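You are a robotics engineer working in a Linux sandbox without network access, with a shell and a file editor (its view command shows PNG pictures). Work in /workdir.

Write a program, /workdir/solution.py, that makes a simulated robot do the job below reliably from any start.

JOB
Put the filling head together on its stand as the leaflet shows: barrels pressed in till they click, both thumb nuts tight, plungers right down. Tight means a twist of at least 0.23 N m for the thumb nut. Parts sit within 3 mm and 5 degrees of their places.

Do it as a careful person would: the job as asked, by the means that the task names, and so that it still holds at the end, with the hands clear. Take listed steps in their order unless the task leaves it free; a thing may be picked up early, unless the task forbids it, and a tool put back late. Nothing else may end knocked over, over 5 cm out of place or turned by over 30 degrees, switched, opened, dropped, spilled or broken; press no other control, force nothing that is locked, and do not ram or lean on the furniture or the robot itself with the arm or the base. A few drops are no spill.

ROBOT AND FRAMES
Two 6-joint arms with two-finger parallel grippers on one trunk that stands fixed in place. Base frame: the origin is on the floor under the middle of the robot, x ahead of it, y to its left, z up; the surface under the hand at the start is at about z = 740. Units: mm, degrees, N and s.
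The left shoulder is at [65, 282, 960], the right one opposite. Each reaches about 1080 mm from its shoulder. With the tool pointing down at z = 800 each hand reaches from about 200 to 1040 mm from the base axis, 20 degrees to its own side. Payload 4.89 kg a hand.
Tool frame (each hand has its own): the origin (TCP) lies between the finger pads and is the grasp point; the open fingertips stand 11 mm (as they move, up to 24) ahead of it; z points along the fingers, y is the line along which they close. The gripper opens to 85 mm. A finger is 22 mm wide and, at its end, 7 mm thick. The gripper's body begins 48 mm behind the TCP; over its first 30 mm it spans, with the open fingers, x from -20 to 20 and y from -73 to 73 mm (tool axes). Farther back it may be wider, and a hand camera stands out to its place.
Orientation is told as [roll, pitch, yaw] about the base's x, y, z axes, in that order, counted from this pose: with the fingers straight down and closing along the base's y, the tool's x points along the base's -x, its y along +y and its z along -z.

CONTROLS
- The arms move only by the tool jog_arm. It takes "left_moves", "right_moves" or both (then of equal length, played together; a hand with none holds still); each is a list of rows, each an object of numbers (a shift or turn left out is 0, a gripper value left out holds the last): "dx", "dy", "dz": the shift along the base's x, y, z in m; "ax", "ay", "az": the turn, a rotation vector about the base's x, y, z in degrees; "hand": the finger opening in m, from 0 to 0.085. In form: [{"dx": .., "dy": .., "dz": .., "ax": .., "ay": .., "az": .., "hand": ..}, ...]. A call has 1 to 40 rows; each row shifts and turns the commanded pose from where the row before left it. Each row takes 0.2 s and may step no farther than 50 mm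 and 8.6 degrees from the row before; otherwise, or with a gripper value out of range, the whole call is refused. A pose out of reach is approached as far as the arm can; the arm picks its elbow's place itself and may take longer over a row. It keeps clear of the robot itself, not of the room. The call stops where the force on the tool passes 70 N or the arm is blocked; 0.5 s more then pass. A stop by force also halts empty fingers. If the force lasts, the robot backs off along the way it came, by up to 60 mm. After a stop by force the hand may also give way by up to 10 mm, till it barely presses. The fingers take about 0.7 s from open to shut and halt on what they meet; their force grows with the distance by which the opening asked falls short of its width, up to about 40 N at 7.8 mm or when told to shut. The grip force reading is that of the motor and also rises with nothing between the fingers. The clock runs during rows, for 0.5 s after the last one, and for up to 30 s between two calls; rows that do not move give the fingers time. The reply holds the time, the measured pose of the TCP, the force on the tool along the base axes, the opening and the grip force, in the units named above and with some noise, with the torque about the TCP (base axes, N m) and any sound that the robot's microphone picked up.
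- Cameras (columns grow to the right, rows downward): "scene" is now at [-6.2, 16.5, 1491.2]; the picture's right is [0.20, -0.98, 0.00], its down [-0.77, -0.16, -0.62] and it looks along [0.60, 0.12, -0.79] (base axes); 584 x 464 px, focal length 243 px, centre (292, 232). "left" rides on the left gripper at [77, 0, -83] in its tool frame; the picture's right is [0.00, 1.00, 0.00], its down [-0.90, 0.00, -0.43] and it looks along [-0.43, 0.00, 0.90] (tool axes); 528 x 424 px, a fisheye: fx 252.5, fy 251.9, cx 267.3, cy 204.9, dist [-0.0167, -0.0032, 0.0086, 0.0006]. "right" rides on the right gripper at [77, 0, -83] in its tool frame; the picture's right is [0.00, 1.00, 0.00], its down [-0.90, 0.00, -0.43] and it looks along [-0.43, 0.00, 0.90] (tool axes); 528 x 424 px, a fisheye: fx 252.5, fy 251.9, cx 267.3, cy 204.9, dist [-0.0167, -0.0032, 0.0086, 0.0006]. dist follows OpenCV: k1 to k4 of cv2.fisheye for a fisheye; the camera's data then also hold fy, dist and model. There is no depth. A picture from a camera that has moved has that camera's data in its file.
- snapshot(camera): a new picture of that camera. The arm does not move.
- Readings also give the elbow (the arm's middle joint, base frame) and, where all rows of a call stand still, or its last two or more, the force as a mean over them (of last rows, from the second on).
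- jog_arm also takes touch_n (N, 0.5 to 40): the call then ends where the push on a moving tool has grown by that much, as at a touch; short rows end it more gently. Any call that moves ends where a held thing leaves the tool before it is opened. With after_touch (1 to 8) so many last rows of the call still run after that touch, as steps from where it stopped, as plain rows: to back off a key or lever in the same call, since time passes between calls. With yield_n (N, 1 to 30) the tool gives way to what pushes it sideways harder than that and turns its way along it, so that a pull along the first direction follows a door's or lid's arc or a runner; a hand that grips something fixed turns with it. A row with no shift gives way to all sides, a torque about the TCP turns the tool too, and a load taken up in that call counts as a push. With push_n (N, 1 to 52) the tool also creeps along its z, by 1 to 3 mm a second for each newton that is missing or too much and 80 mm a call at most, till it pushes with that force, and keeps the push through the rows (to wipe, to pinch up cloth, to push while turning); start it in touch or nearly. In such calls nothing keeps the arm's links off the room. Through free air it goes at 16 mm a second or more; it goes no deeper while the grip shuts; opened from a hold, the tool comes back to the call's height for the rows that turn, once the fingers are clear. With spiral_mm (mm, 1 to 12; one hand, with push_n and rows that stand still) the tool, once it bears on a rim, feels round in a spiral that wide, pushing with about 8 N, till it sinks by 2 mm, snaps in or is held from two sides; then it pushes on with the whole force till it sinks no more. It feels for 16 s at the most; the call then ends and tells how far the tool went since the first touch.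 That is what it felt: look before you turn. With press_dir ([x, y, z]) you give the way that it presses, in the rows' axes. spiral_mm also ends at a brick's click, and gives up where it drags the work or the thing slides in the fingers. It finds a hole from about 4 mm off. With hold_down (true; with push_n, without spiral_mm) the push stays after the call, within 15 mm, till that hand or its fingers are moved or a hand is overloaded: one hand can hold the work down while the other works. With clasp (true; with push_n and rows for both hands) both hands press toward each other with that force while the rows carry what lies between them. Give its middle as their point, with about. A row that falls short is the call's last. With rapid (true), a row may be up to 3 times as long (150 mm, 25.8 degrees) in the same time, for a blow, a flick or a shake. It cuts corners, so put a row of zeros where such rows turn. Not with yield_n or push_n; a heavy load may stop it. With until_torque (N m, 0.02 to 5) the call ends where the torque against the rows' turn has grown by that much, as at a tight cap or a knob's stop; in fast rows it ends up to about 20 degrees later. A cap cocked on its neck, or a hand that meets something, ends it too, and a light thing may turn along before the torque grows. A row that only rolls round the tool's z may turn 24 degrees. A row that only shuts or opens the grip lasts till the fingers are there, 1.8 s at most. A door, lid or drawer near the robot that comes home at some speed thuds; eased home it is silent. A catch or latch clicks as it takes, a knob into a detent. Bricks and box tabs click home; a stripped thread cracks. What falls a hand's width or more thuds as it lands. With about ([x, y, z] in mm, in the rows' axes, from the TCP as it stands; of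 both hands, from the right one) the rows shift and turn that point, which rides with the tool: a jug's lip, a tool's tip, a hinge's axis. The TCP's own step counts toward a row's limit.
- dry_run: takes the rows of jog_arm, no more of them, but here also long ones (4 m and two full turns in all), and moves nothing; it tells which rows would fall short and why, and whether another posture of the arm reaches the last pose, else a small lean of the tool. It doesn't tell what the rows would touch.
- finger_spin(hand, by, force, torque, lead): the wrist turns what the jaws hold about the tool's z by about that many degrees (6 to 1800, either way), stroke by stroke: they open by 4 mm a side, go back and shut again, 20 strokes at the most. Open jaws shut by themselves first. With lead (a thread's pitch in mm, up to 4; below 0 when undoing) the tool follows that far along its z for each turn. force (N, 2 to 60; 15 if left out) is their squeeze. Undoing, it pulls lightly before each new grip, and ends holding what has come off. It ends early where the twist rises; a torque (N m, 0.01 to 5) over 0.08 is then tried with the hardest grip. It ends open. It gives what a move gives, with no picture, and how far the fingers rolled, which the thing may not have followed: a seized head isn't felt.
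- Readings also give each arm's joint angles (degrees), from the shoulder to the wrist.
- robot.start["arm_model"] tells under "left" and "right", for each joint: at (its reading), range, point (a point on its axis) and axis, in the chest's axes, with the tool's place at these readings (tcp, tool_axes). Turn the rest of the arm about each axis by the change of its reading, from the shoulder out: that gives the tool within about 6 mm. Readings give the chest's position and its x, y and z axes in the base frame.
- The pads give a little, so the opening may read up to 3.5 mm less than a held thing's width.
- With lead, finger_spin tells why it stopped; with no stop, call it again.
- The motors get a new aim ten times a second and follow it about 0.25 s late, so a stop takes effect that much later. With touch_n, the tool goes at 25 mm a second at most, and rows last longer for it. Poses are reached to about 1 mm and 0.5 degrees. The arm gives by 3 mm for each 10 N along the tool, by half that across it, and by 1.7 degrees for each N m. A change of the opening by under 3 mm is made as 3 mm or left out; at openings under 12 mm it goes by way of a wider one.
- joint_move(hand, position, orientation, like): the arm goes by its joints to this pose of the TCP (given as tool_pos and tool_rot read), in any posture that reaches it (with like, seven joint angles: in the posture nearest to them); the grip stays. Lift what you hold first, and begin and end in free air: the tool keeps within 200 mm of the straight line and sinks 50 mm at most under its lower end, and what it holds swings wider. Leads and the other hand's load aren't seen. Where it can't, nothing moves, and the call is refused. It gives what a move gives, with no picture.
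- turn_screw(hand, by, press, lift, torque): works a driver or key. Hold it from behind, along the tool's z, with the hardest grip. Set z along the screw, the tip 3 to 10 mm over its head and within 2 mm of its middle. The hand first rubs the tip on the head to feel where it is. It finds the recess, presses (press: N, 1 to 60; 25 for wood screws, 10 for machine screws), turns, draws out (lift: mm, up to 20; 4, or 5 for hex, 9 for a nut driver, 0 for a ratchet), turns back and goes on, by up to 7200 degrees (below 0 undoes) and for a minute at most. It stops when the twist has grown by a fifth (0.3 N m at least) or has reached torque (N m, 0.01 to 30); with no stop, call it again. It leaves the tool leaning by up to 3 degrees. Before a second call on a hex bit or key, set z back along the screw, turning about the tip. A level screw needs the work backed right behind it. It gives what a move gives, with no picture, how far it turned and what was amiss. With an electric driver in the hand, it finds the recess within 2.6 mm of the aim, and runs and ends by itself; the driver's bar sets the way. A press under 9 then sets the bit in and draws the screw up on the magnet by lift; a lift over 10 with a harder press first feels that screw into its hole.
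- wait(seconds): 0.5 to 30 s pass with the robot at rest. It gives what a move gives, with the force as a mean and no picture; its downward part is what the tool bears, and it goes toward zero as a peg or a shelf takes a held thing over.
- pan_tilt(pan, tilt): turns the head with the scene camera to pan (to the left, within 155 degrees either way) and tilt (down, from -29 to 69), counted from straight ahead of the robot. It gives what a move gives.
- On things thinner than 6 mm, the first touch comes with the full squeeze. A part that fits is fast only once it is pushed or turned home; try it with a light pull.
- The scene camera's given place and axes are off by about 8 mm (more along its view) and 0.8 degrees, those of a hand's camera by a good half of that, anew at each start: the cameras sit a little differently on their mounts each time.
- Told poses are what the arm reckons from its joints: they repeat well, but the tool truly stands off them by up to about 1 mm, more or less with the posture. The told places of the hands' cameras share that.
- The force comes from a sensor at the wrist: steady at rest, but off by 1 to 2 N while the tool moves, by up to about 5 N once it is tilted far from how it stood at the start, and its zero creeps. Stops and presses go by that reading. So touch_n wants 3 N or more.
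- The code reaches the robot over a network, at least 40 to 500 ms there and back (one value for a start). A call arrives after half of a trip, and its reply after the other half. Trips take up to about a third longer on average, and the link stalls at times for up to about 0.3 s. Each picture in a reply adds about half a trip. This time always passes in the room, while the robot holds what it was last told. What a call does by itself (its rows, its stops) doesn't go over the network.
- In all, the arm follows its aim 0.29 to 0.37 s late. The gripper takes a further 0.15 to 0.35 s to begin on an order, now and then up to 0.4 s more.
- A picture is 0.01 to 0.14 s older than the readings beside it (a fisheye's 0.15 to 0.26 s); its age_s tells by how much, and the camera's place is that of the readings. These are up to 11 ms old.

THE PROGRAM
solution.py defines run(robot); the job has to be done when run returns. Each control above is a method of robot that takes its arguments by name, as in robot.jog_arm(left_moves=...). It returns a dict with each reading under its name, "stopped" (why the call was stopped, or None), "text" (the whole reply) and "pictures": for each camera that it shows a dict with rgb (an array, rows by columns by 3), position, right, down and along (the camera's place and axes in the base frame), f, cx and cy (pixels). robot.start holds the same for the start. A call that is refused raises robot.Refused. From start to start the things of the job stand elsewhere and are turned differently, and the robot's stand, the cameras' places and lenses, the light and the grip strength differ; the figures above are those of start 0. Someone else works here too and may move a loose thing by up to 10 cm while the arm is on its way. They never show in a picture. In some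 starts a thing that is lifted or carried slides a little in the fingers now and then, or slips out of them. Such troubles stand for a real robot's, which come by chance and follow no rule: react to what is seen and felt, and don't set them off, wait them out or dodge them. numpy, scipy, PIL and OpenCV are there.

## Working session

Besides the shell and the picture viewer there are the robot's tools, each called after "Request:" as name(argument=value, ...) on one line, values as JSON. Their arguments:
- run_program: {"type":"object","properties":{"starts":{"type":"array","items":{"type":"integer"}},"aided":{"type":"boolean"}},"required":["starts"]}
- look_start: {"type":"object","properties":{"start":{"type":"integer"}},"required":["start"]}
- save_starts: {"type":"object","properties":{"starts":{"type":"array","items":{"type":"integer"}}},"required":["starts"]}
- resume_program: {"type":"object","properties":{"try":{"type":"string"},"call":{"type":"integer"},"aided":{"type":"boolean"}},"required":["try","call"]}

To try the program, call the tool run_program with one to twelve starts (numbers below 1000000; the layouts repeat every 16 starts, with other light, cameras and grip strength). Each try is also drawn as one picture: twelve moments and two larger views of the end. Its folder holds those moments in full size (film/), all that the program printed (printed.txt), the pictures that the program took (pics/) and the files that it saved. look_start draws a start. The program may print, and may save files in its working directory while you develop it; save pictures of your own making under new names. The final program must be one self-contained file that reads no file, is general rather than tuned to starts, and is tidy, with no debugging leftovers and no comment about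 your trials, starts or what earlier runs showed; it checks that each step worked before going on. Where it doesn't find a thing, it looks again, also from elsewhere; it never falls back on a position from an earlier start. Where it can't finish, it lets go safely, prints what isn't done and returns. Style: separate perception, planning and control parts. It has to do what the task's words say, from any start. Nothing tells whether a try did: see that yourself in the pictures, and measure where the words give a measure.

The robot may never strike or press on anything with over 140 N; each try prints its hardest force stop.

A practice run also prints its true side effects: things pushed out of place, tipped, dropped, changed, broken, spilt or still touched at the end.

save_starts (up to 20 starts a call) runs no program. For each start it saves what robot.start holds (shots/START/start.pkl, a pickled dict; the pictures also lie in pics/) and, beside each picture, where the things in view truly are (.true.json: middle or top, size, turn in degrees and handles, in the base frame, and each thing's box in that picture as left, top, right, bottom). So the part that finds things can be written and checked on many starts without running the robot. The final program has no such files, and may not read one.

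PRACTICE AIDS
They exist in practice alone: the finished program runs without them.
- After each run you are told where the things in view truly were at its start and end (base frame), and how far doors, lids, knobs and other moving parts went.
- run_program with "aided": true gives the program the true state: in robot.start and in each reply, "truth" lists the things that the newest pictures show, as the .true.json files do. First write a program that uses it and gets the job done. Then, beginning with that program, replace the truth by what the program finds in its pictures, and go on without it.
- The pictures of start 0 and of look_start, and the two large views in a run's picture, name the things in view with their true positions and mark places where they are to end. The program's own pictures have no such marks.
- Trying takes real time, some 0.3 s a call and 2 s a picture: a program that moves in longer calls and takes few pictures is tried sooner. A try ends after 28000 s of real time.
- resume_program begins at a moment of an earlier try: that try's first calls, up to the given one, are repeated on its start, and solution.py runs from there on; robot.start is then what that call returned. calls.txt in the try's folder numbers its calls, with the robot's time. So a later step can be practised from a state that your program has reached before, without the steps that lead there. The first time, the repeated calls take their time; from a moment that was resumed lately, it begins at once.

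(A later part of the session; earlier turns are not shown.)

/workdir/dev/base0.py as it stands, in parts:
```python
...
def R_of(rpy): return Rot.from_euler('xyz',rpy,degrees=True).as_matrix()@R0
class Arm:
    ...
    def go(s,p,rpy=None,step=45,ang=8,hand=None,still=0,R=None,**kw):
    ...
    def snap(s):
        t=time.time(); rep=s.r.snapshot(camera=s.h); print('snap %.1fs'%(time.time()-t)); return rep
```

View /workdir/tmp/a.png

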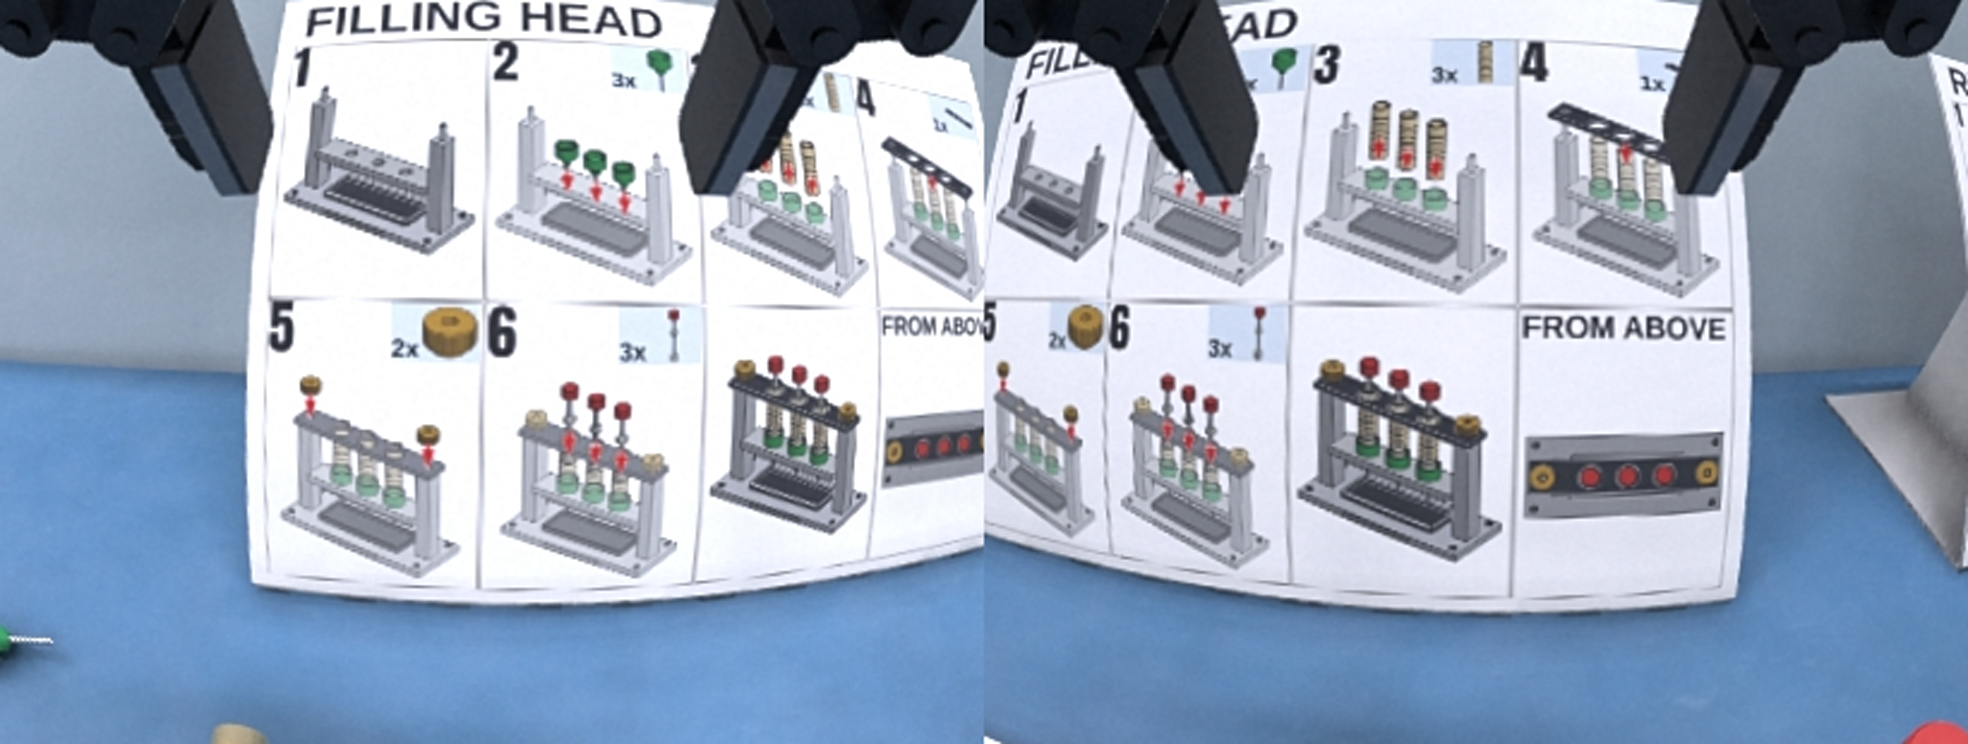

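View /workdir/tmp/b.png

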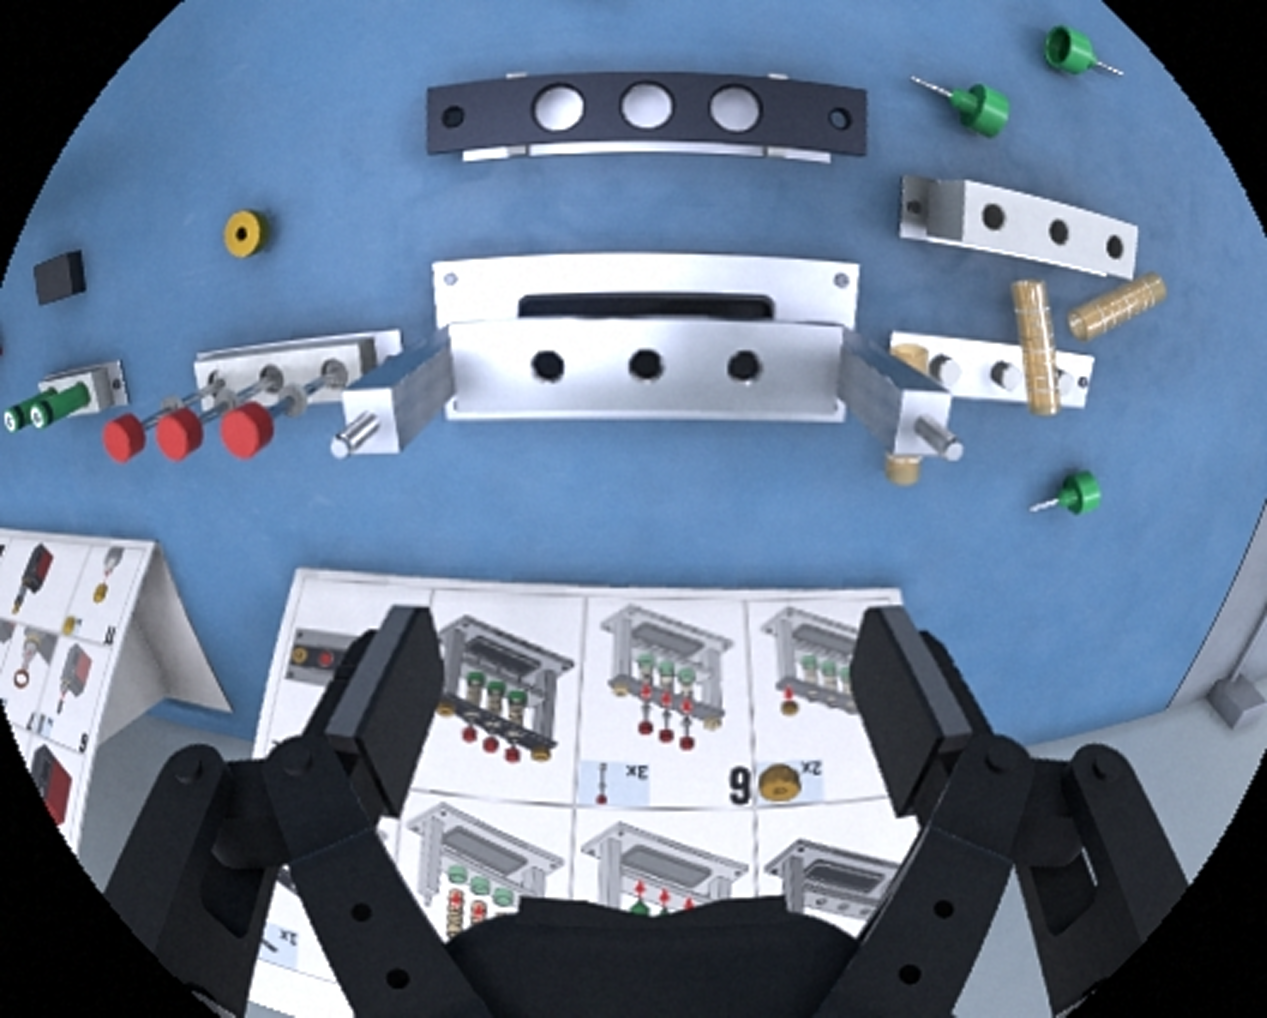

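```bash
cd /workdir; cat dev/base0.py > solution.py; cat >> solution.py <<'EOF'
def run(robot):
    L=Arm(robot,'left'); Rr=Arm(robot,'right')
    Rr.go([500,-450,1100])
    def v(A,p,r): A.go(p,r,still=1); A.snap()
    # barrel / nozzle close ups
    v(L,[600,367,830],[0,0,0])
    v(L,[578,367,810],[0,0,-60])
    v(L,[570,390,800],[0,-35,-65])
    L.go([570,390,900],[0,0,0])
    v(L,[450,327,800],[0,0,0])
    v(L,[426,330,790],[0,-30,90])
    v(L,[430,327,800],[0,0,-90])
    L.go([500,250,900],[0,0,0])
    v(L,[600,280,850],[0,0,0])
    v(L,[680,280,850],[0,0,0])
    v(L,[540,280,850],[0,-45,0])
    L.go([500,250,950],[0,-45,0])
    v(L,[540,65,880],[0,-55,0])
    v(L,[440,65,830],[0,-50,0])
    v(L,[540,65,850],[0,0,0])
    v(L,[440,40,800],[0,0,0])
    L.go([540,65,950],[0,0,0])
    v(L,[660,65,950],[0,0,0])
    v(L,[634,65,950],[0,0,90])
    v(L,[634,65,950],[0,0,-90])
    v(L,[634,220,900],[0,-40,-90])
    L.go([600,250,1000],[0,0,0])
    L.go([500,400,1100],[0,0,0])
    Rr.go([560,-150,950],[0,0,0])
    v(Rr,[570,-150,870],[0,-55,0])
    v(Rr,[600,-150,910],[0,-20,0])
    v(Rr,[560,-166,800],[0,0,0])
    Rr.go([560,-150,950],[0,0,0])
    v(Rr,[660,65,950],[0,0,0])
    v(Rr,[634,65,950],[0,0,90])
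    v(Rr,[634,65,950],[0,0,-90])
EOF
```

```text
(no output)
```

Request:
run_program(starts=[0])

```text
start 0: the program ran to its end; ended at 104 s after 55 calls; force stops 0; side effects: none; picture: runs/003_start0/film.png
truly, at the start (base frame, mm): filling nozzle middle [426.0, 327.0, 754.0], turned 89.0 degrees; dosing plunger middle [634.0, -106.0, 803.0], turned -90.0 degrees; filling nozzle middle [477.0, 228.0, 754.0], turned -102.0 degrees; dosing plunger middle [634.0, -150.0, 803.0], turned -90.0 degrees; filling nozzle middle [715.0, 349.0, 754.0], turned -73.0 degrees; dosing plunger middle [634.0, -194.0, 803.0], turned -90.0 degrees; guide plate middle [504.0, 65.0, 760.0], turned -90.0 degrees; dosing barrel middle [578.0, 367.0, 751.0], turned -150.0 degrees; dosing barrel middle [614.0, 298.0, 755.0], turned 164.0 degrees; dosing barrel middle [662.0, 213.0, 754.0], turned 7.0 degrees; thumb nut middle [418.0, 40.0, 748.0], turned 92.0 degrees; thumb nut middle [546.0, -166.0, 748.0], turned -134.0 degrees; battery cell middle [629.0, -348.0, 778.0], turned -90.0 degrees; battery cell middle [629.0, -392.0, 778.0], turned -90.0 degrees; cell cover middle [539.0, -370.0, 748.0], turned -90.0 degrees; leaflet middle [878.0, 26.0, 873.0], turned -92.0 degrees
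truly, at the end (base frame, mm): filling nozzle middle [426.0, 327.0, 754.0], turned 89.0 degrees; dosing plunger middle [634.0, -106.0, 803.0], turned -90.0 degrees; filling nozzle middle [477.0, 228.0, 754.0], turned -102.0 degrees; dosing plunger middle [634.0, -150.0, 803.0], turned -90.0 degrees; filling nozzle middle [715.0, 349.0, 754.0], turned -73.0 degrees; dosing plunger middle [634.0, -194.0, 803.0], turned -90.0 degrees; guide plate middle [504.0, 65.0, 760.0], turned -90.0 degrees; dosing barrel middle [578.0, 367.0, 751.0], turned -150.0 degrees; dosing barrel middle [614.0, 298.0, 755.0], turned 164.0 degrees; dosing barrel middle [662.0, 213.0, 754.0], turned 7.0 degrees; thumb nut middle [418.0, 40.0, 748.0], turned 92.0 degrees; thumb nut middle [546.0, -166.0, 748.0], turned -134.0 degrees; leaflet middle [878.0, 26.0, 873.0], turned -92.0 degrees
0, -1.1] w 85.3 None t 44.2 pics [] 3.7s
snap 2.4s
left go [440  65 830] [0, -50, 0] -> [440.5, 65.7, 828.6] [0.1, -50.0, 0.0] F [0.1, 0.7, -0.6] w 85.3 None t 46.7 pics [] 3.1s
snap 2.1s
left go [540  65 850] [0, 0, 0] -> [540.7, 65.7, 849.0] [0.0, -0.2, -0.2] F [0.1, -0.1, -0.2] w 85.3 None t 50.0 pics [] 3.4s
snap 2.2s
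left go [440  40 800] [0, 0, 0] -> [440.3, 40.3, 799.0] [0.0, -0.2, -0.1] F [0.0, 0.0, -0.2] w 85.3 None t 52.5 pics [] 2.3s
snap 2.1s
left go [540  65 950] [0, 0, 0] -> [541.0, 65.5, 948.8] [-0.1, 0.0, -0.1] F [-0.5, -0.1, -0.3] w 85.3 None t 55.2 pics [] 2.3s
left go [660  65 950] [0, 0, 0] -> [660.9, 65.3, 948.7] [0.0, 0.0, -0.1] F [-0.4, 0.2, 0.0] w 85.3 None t 57.1 pics [] 2.3s
snap 2.1s
left go [634  65 950] [0, 0, 90] -> [634.4, 65.0, 948.8] [-0.1, -0.1, 89.8] F [-0.1, 0.4, -0.3] w 85.3 None t 61.5 pics [] 4.3s
snap 2.7s
left go [634  65 950] [0, 0, -90] -> [634.1, 64.7, 948.8] [0.0, 0.0, -90.0] F [-0.1, 0.0, -0.3] w 85.3 None t 67.9 pics [] 6.5s
snap 2.6s
left go [634 220 900] [0, -40, -90] -> [634.5, 220.5, 899.2] [0.1, -40.1, -90.2] F [0.2, 0.1, -0.2] w 85.3 None t 70.8 pics [] 3.0s
snap 2.3s
left go [ 600  250 1000] [0, 0, 0] -> [600.4, 250.6, 999.0] [0.1, 0.1, -0.3] F [-0.3, -0.1, -0.7] w 85.3 None t 75.1 pics [] 3.8s
left go [ 500  400 1100] [0, 0, 0] -> [500.4, 400.3, 1098.8] [-0.1, -0.1, -0.3] F [0.0, 0.0, -0.1] w 85.3 None t 77.1 pics [] 2.8s
right go [ 560 -150  950] [0, 0, 0] -> [559.0, -150.1, 949.2] [-0.2, 0.0, 0.0] F [-0.3, 0.1, 0.1] w 85.3 None t 79.8 pics [] 3.2s
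right go [ 570 -150  870] [0, -55, 0] -> [569.8, -149.8, 870.1] [-0.2, -55.1, 0.4] F [-1.2, -0.9, -3.0] w 85.3 None t 82.5 pics [] 2.5s
snap 2.5s
right go [ 600 -150  910] [0, -20, 0] -> [599.2, -150.4, 909.7] [0.1, -20.0, 0.1] F [-0.5, 0.0, -0.9] w 85.3 None t 85.4 pics [] 2.5s
snap 2.1s
right go [ 560 -166  800] [0, 0, 0] -> [559.4, -165.6, 799.5] [0.2, 0.2, 0.2] F [-0.2, 0.1, 0.2] w 85.3 None t 87.9 pics [] 2.5s
snap 2.5s
right go [ 560 -150  950] [0, 0, 0] -> [559.6, -149.8, 949.9] [0.2, 0.1, 0.1] F [-0.3, -0.2, 0.0] w 85.3 None t 90.3 pics [] 2.5s
right go [660  65 950] [0, 0, 0] -> [659.9, 64.9, 949.5] [0.1, 0.2, 0.2] F [-0.2, -0.3, 0.0] w 85.3 None t 92.8 pics [] 3.1s
snap 2.1s
right go [634  65 950] [0, 0, 90] -> [633.5, 65.0, 949.5] [0.0, -0.1, 90.0] F [0.1, -0.1, 0.0] w 85.3 None t 97.1 pics [] 3.4s
snap 2.1s
right go [634  65 950] [0, 0, -90] -> [633.9, 64.9, 949.6] [-0.1, -0.2, -90.1] F [0.2, 0.0, 0.5] w 85.3 None t 103.5 pics [] 5.1s
snap 2.7s
```

```bash
cd /workdir; cat > dev/mont.py <<'EOF'
import cv2,numpy as np,sys,glob,os
# usage: mont.py out cols scale crop(x0,y0,x1,y1|-) files...
out,cols,sc,crop=sys.argv[1],int(sys.argv[2]),float(sys.argv[3]),sys.argv[4]
ims=[]
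for f in sys.argv[5:]:
    im=cv2.imread(f)
    if crop!='-':
        x0,y0,x1,y1=map(int,crop.split(',')); im=im[y0:y1,x0:x1]
    im=cv2.resize(im,None,fx=sc,fy=sc,interpolation=cv2.INTER_CUBIC)
    cv2.putText(im,os.path.basename(f)[:-4],(5,20),0,0.7,(0,255,255),2)
    ims.append(im)
h=max(i.shape[0] for i in ims); w=max(i.shape[1] for i in ims)
ims=[cv2.copyMakeBorder(i,0,h-i.shape[0],0,w-i.shape[1],0) for i in ims]
while len(ims)%cols: ims.append(np.zeros_like(ims[0]))
cv2.imwrite(out,np.vstack([np.hstack(ims[i:i+cols]) for i in range(0,len(ims),cols)]))
EOF
P=runs/003_start0/pics; ls $P/*.png | xargs -n1 basename | tr '\n' ' '; F=($(ls $P/*.png | tail -n +4)); python3 dev/mont.py tmp/a.png 3 2.2 120,90,420,330 ${F[@]:0:6}; python3 dev/mont.py tmp/b.png 3 1.3 - ${F[@]:6:9}; python3 dev/mont.py tmp/c.png 3 1.3 - ${F[@]:15:9}
```

```text
000_left.png 000_right.png 000_scene.png 004_left.png 006_left.png 009_left.png 013_left.png 015_left.png 018_left.png 022_left.png 024_left.png 027_left.png 030_left.png 033_left.png 036_left.png 038_left.png 042_left.png 045_left.png 048_left.png 050_left.png 057_right.png 059_right.png 062_right.png 065_right.png 068_right.png 071_right.png 
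```

View /workdir/tmp/a.png

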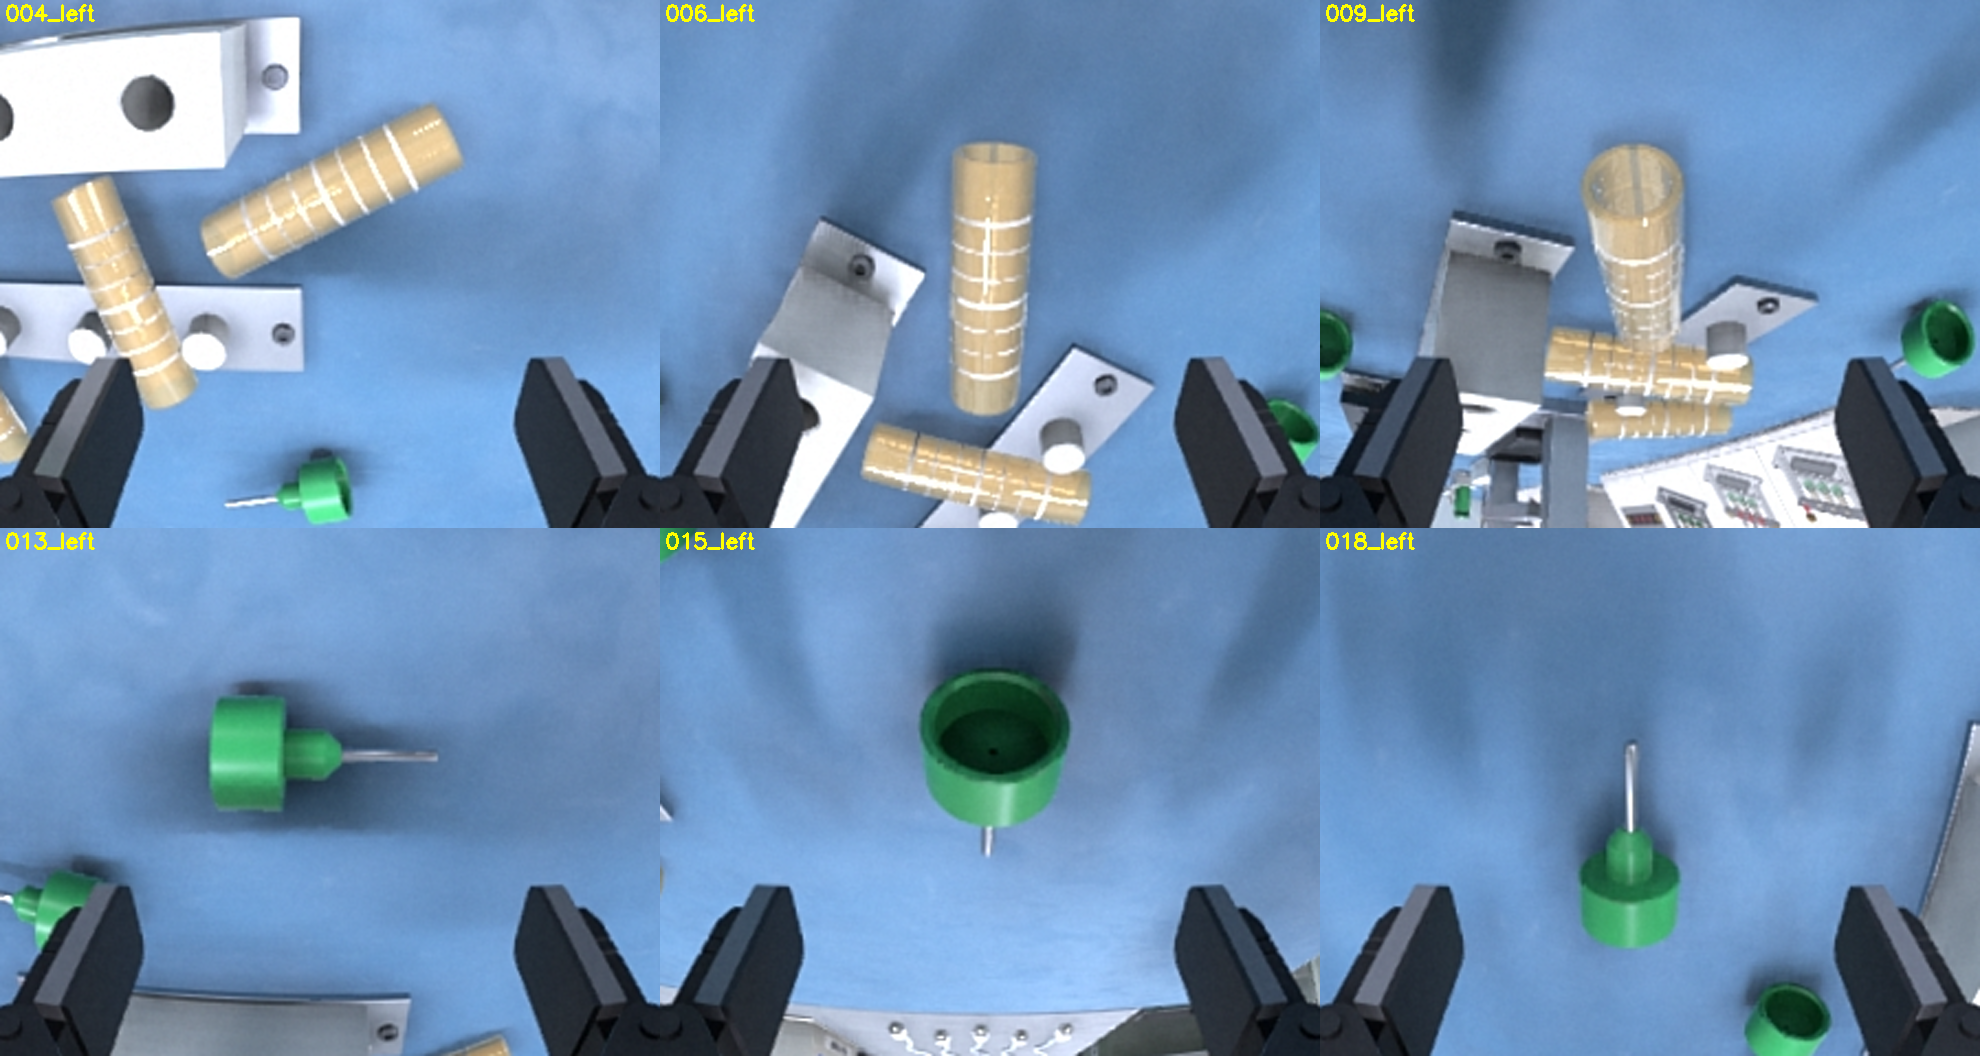

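View /workdir/tmp/b.png

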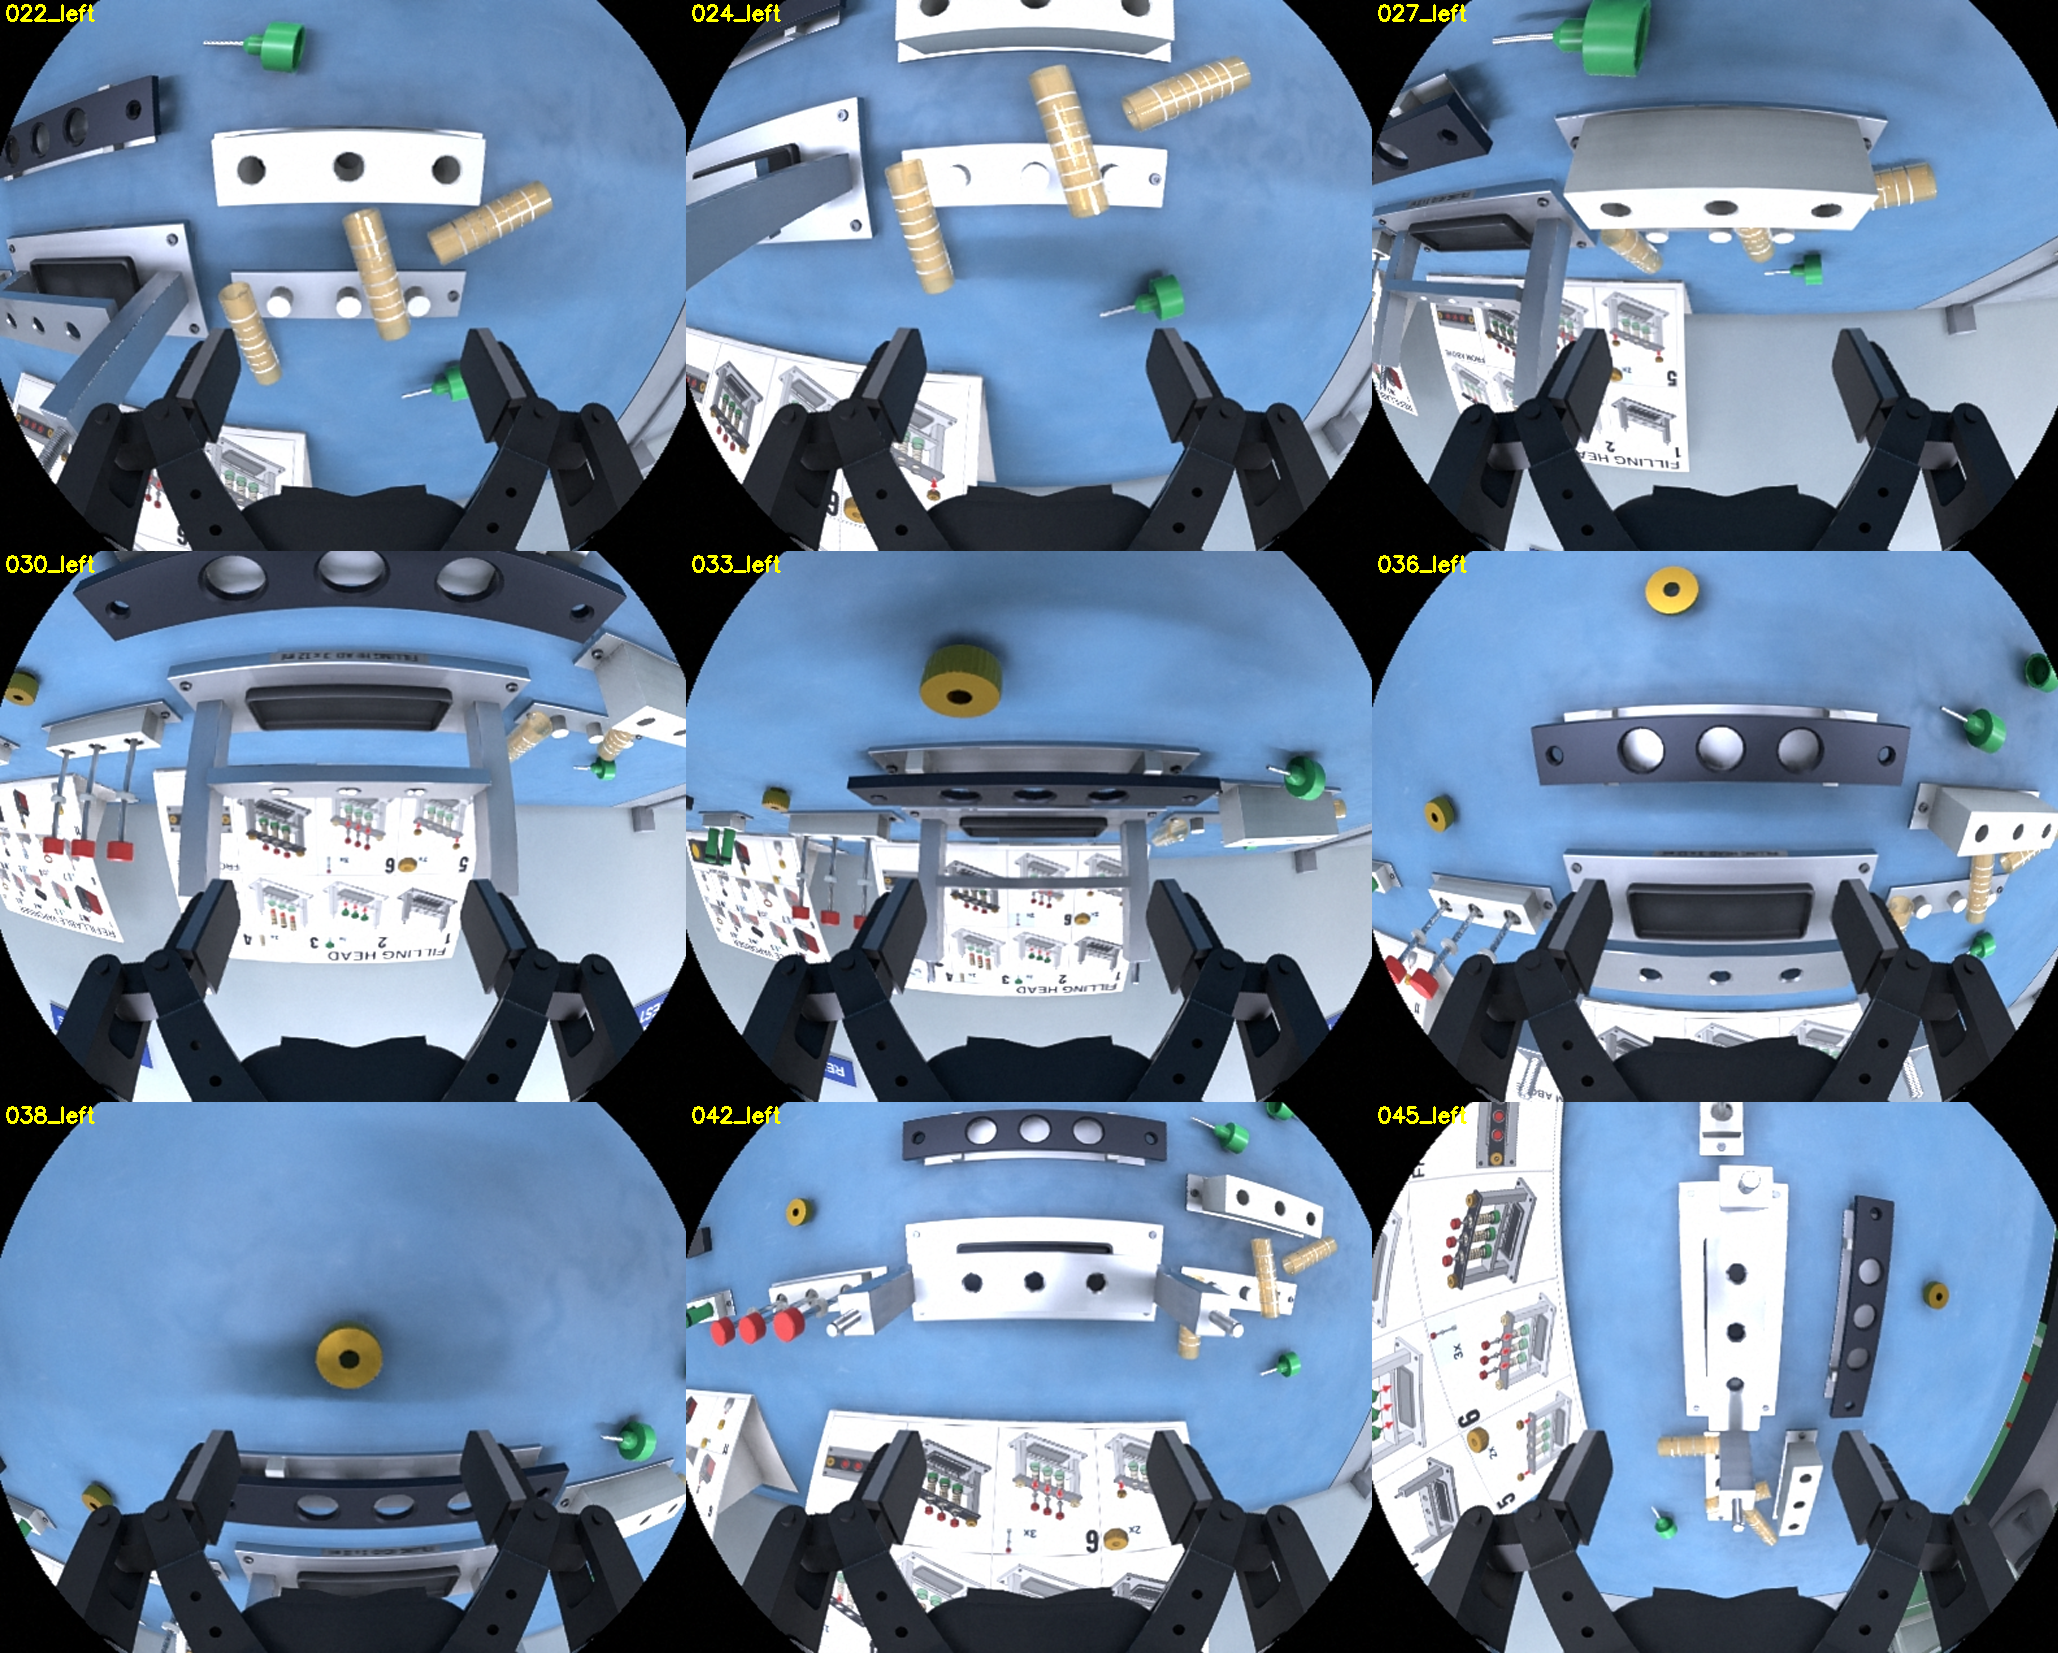

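View /workdir/tmp/c.png

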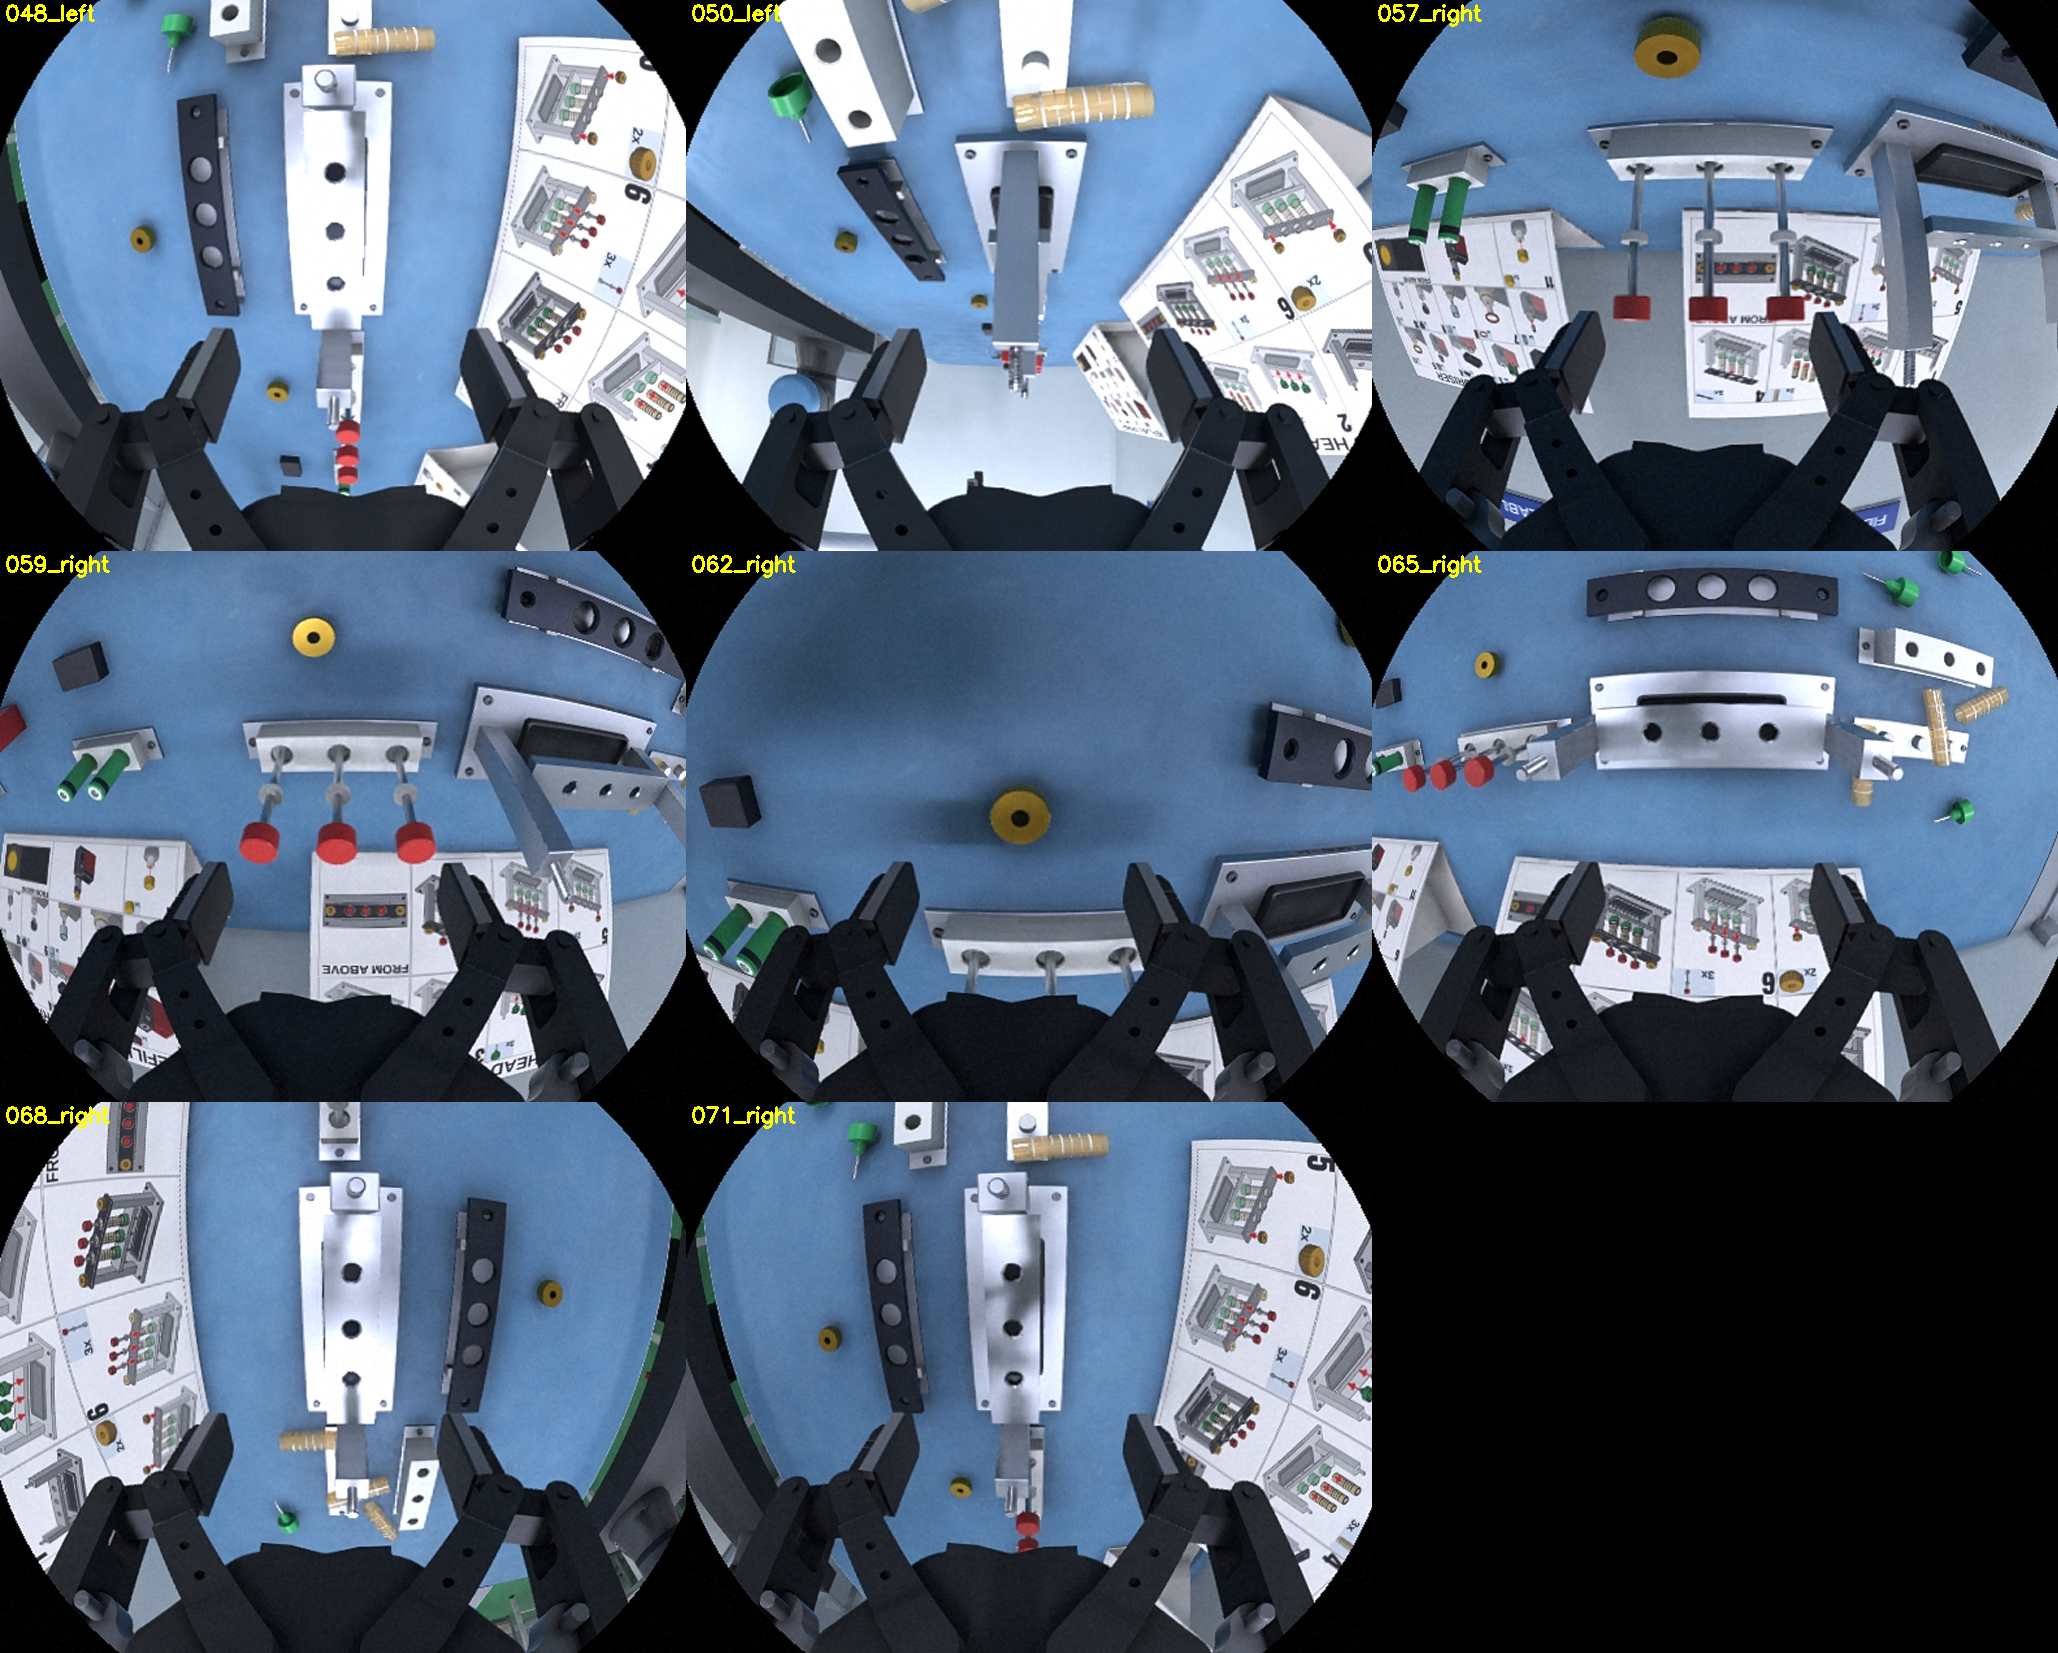

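```bash
cd /workdir
cat > /tmp/chk.py <<'EOF'
import pickle,numpy as np,json,re,glob
exec(open('/workdir/dev/base0.py').read())
for i in range(0,16,3):
    s=pickle.load(open(f'shots/{i}/start.pkl','rb'))
    for h in('left','right'):
        p=s['pictures'][h]; R=R_of(s[h+'_tool_rot'])
        print(i,h,np.round(R.T@(p['position']-s[h+'_tool_pos']),2),np.round(R.T@p['along'],4),np.round(R.T@p['right'],4))
L=open('runs/003_start0/printed.txt').read().split('\n')
fs=sorted(glob.glob('runs/003_start0/pics/*.json'))[3:]
k=0
for a,b in zip(L,L[1:]):
    if b.startswith('snap'):
        m=re.search(r'-> (\[.*?\]) (\[.*?\])',a); P=np.array(eval(m[1])); R=R_of(eval(m[2])); p=json.load(open(fs[k])); k+=1
        print(fs[k-1][-14:],np.round(R.T@(p['position']-P),2),np.round(R.T@p['along'],4),np.round(R.T@p['right'],4))
EOF
python3 /tmp/chk.py
```

```text
0 left [ 77.8  -0.4 -84.9] [-4.300e-01 -7.000e-04  9.028e-01] [0.e+00 1.e+00 8.e-04]
0 right [ 77.46  -0.5  -82.74] [-4.289e-01 -6.000e-04  9.033e-01] [2.e-04 1.e+00 7.e-04]
3 left [ 76.5   -0.83 -84.1 ] [-0.4305  0.0011  0.9026] [ 4.0e-04  1.0e+00 -1.1e-03]
3 right [ 76.3  -0.6 -82.8] [-4.307e-01 -1.000e-04  9.025e-01] [0.e+00 1.e+00 1.e-04]
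6 left [ 76.7   0.5 -84.4] [-4.313e-01 -1.000e-04  9.022e-01] [1.1e-03 1.0e+00 6.0e-04]
6 right [ 76.7   0.3 -82.6] [-4.318e-01 -4.000e-04  9.020e-01] [9.e-04 1.e+00 8.e-04]
9 left [ 76.2   0.9 -84.5] [-4.301e-01 -7.000e-04  9.027e-01] [-3.e-04  1.e+00  7.e-04]
9 right [ 76.5   0.5 -82.5] [-4.300e-01  4.000e-04  9.028e-01] [-3.e-04  1.e+00 -6.e-04]
12 left [ 7.58e+01 -8.00e-02 -8.45e+01] [-0.4304 -0.0015  0.9026] [-1.0e-04  1.0e+00  1.6e-03]
12 right [ 75.86   0.2  -82.73] [-4.295e-01 -8.000e-04  9.032e-01] [-4.e-04  1.e+00  8.e-04]
15 left [ 76.1    0.57 -84.4 ] [-4.300e-01  2.000e-04  9.028e-01] [1.8e-03 1.0e+00 8.0e-04]
15 right [ 76.26   0.34 -82.83] [-0.4288 -0.0014  0.9033] [-0.      1.      0.0014]
/004_left.json [ 78.   -0.5 -85.1] [-4.297e-01 -7.000e-04  9.029e-01] [-5.e-04  1.e+00  6.e-04]
/006_left.json [ 77.15  -1.38 -85.13] [-0.4299 -0.      0.9029] [1.2e-03 1.0e+00 6.0e-04]
/009_left.json [ 76.13  -1.33 -84.56] [-0.429  -0.0016  0.9034] [0.     1.     0.0018]
/013_left.json [ 78.1   -0.42 -84.8 ] [-4.294e-01 -1.000e-04  9.031e-01] [3.e-04 1.e+00 2.e-04]
/015_left.json [ 76.49   1.36 -85.05] [-4.303e-01 -3.000e-04  9.027e-01] [-9.e-04  1.e+00 -1.e-04]
/018_left.json [ 76.35  -0.98 -85.1 ] [-4.297e-01 -2.000e-04  9.030e-01] [1.1e-03 1.0e+00 7.0e-04]
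/022_left.json [ 77.9   -0.66 -84.9 ] [-4.307e-01  6.000e-04  9.025e-01] [ 0.e+00  1.e+00 -6.e-04]
/024_left.json [ 78.2   -0.76 -84.9 ] [-4.303e-01  4.000e-04  9.027e-01] [ 2.e-04  1.e+00 -2.e-04]
/027_left.json [ 76.23  -0.35 -85.28] [-4.291e-01 -2.000e-04  9.033e-01] [-0.e+00  1.e+00  1.e-04]
/030_left.json [ 75.82  -0.15 -84.93] [-0.4301 -0.001   0.9027] [-2.e-04  1.e+00  1.e-03]
/033_left.json [ 76.18  -0.35 -85.03] [-0.4287 -0.0014  0.9034] [-2.0e-04  1.0e+00  1.4e-03]
/036_left.json [ 78.3   -0.67 -84.77] [-4.301e-01 -6.000e-04  9.027e-01] [6.e-04 1.e+00 9.e-04]
/038_left.json [ 7.760e+01  6.000e-02 -8.507e+01] [-4.279e-01 -8.000e-04  9.038e-01] [-6.e-04  1.e+00  7.e-04]
/042_left.json [ 78.1   -0.24 -84.8 ] [-4.312e-01 -6.000e-04  9.023e-01] [-7.e-04  1.e+00  3.e-04]
/045_left.json [ 77.26   1.28 -84.74] [-0.4307  0.0013  0.9025] [-8.0e-04  1.0e+00 -1.6e-03]
/048_left.json [ 76.6  -1.2 -85.1] [-0.4303 -0.001   0.9027] [5.0e-04 1.0e+00 1.5e-03]
/050_left.json [ 75.33  -1.24 -83.96] [-4.305e-01 -9.000e-04  9.027e-01] [9.0e-04 1.0e+00 1.5e-03]
057_right.json [ 77.66  -0.6  -83.  ] [-4.306e-01  3.000e-04  9.025e-01] [ 2.e-04  1.e+00 -2.e-04]
059_right.json [ 77.3   -0.58 -82.62] [-4.302e-01  2.000e-04  9.028e-01] [-3.e-04  1.e+00 -5.e-04]
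062_right.json [ 77.19  -0.64 -82.73] [-4.297e-01 -8.000e-04  9.030e-01] [-1.e-03  1.e+00  4.e-04]
065_right.json [ 77.49  -0.29 -82.63] [-4.298e-01  8.000e-04  9.029e-01] [-8.0e-04  1.0e+00 -1.3e-03]
068_right.json [ 77.76   0.6  -82.44] [-4.304e-01  3.000e-04  9.027e-01] [-7.e-04  1.e+00 -7.e-04]
071_right.json [ 76.11  -0.88 -82.56] [-4.307e-01 -2.000e-04  9.025e-01] [1.e-04 1.e+00 3.e-04]
```

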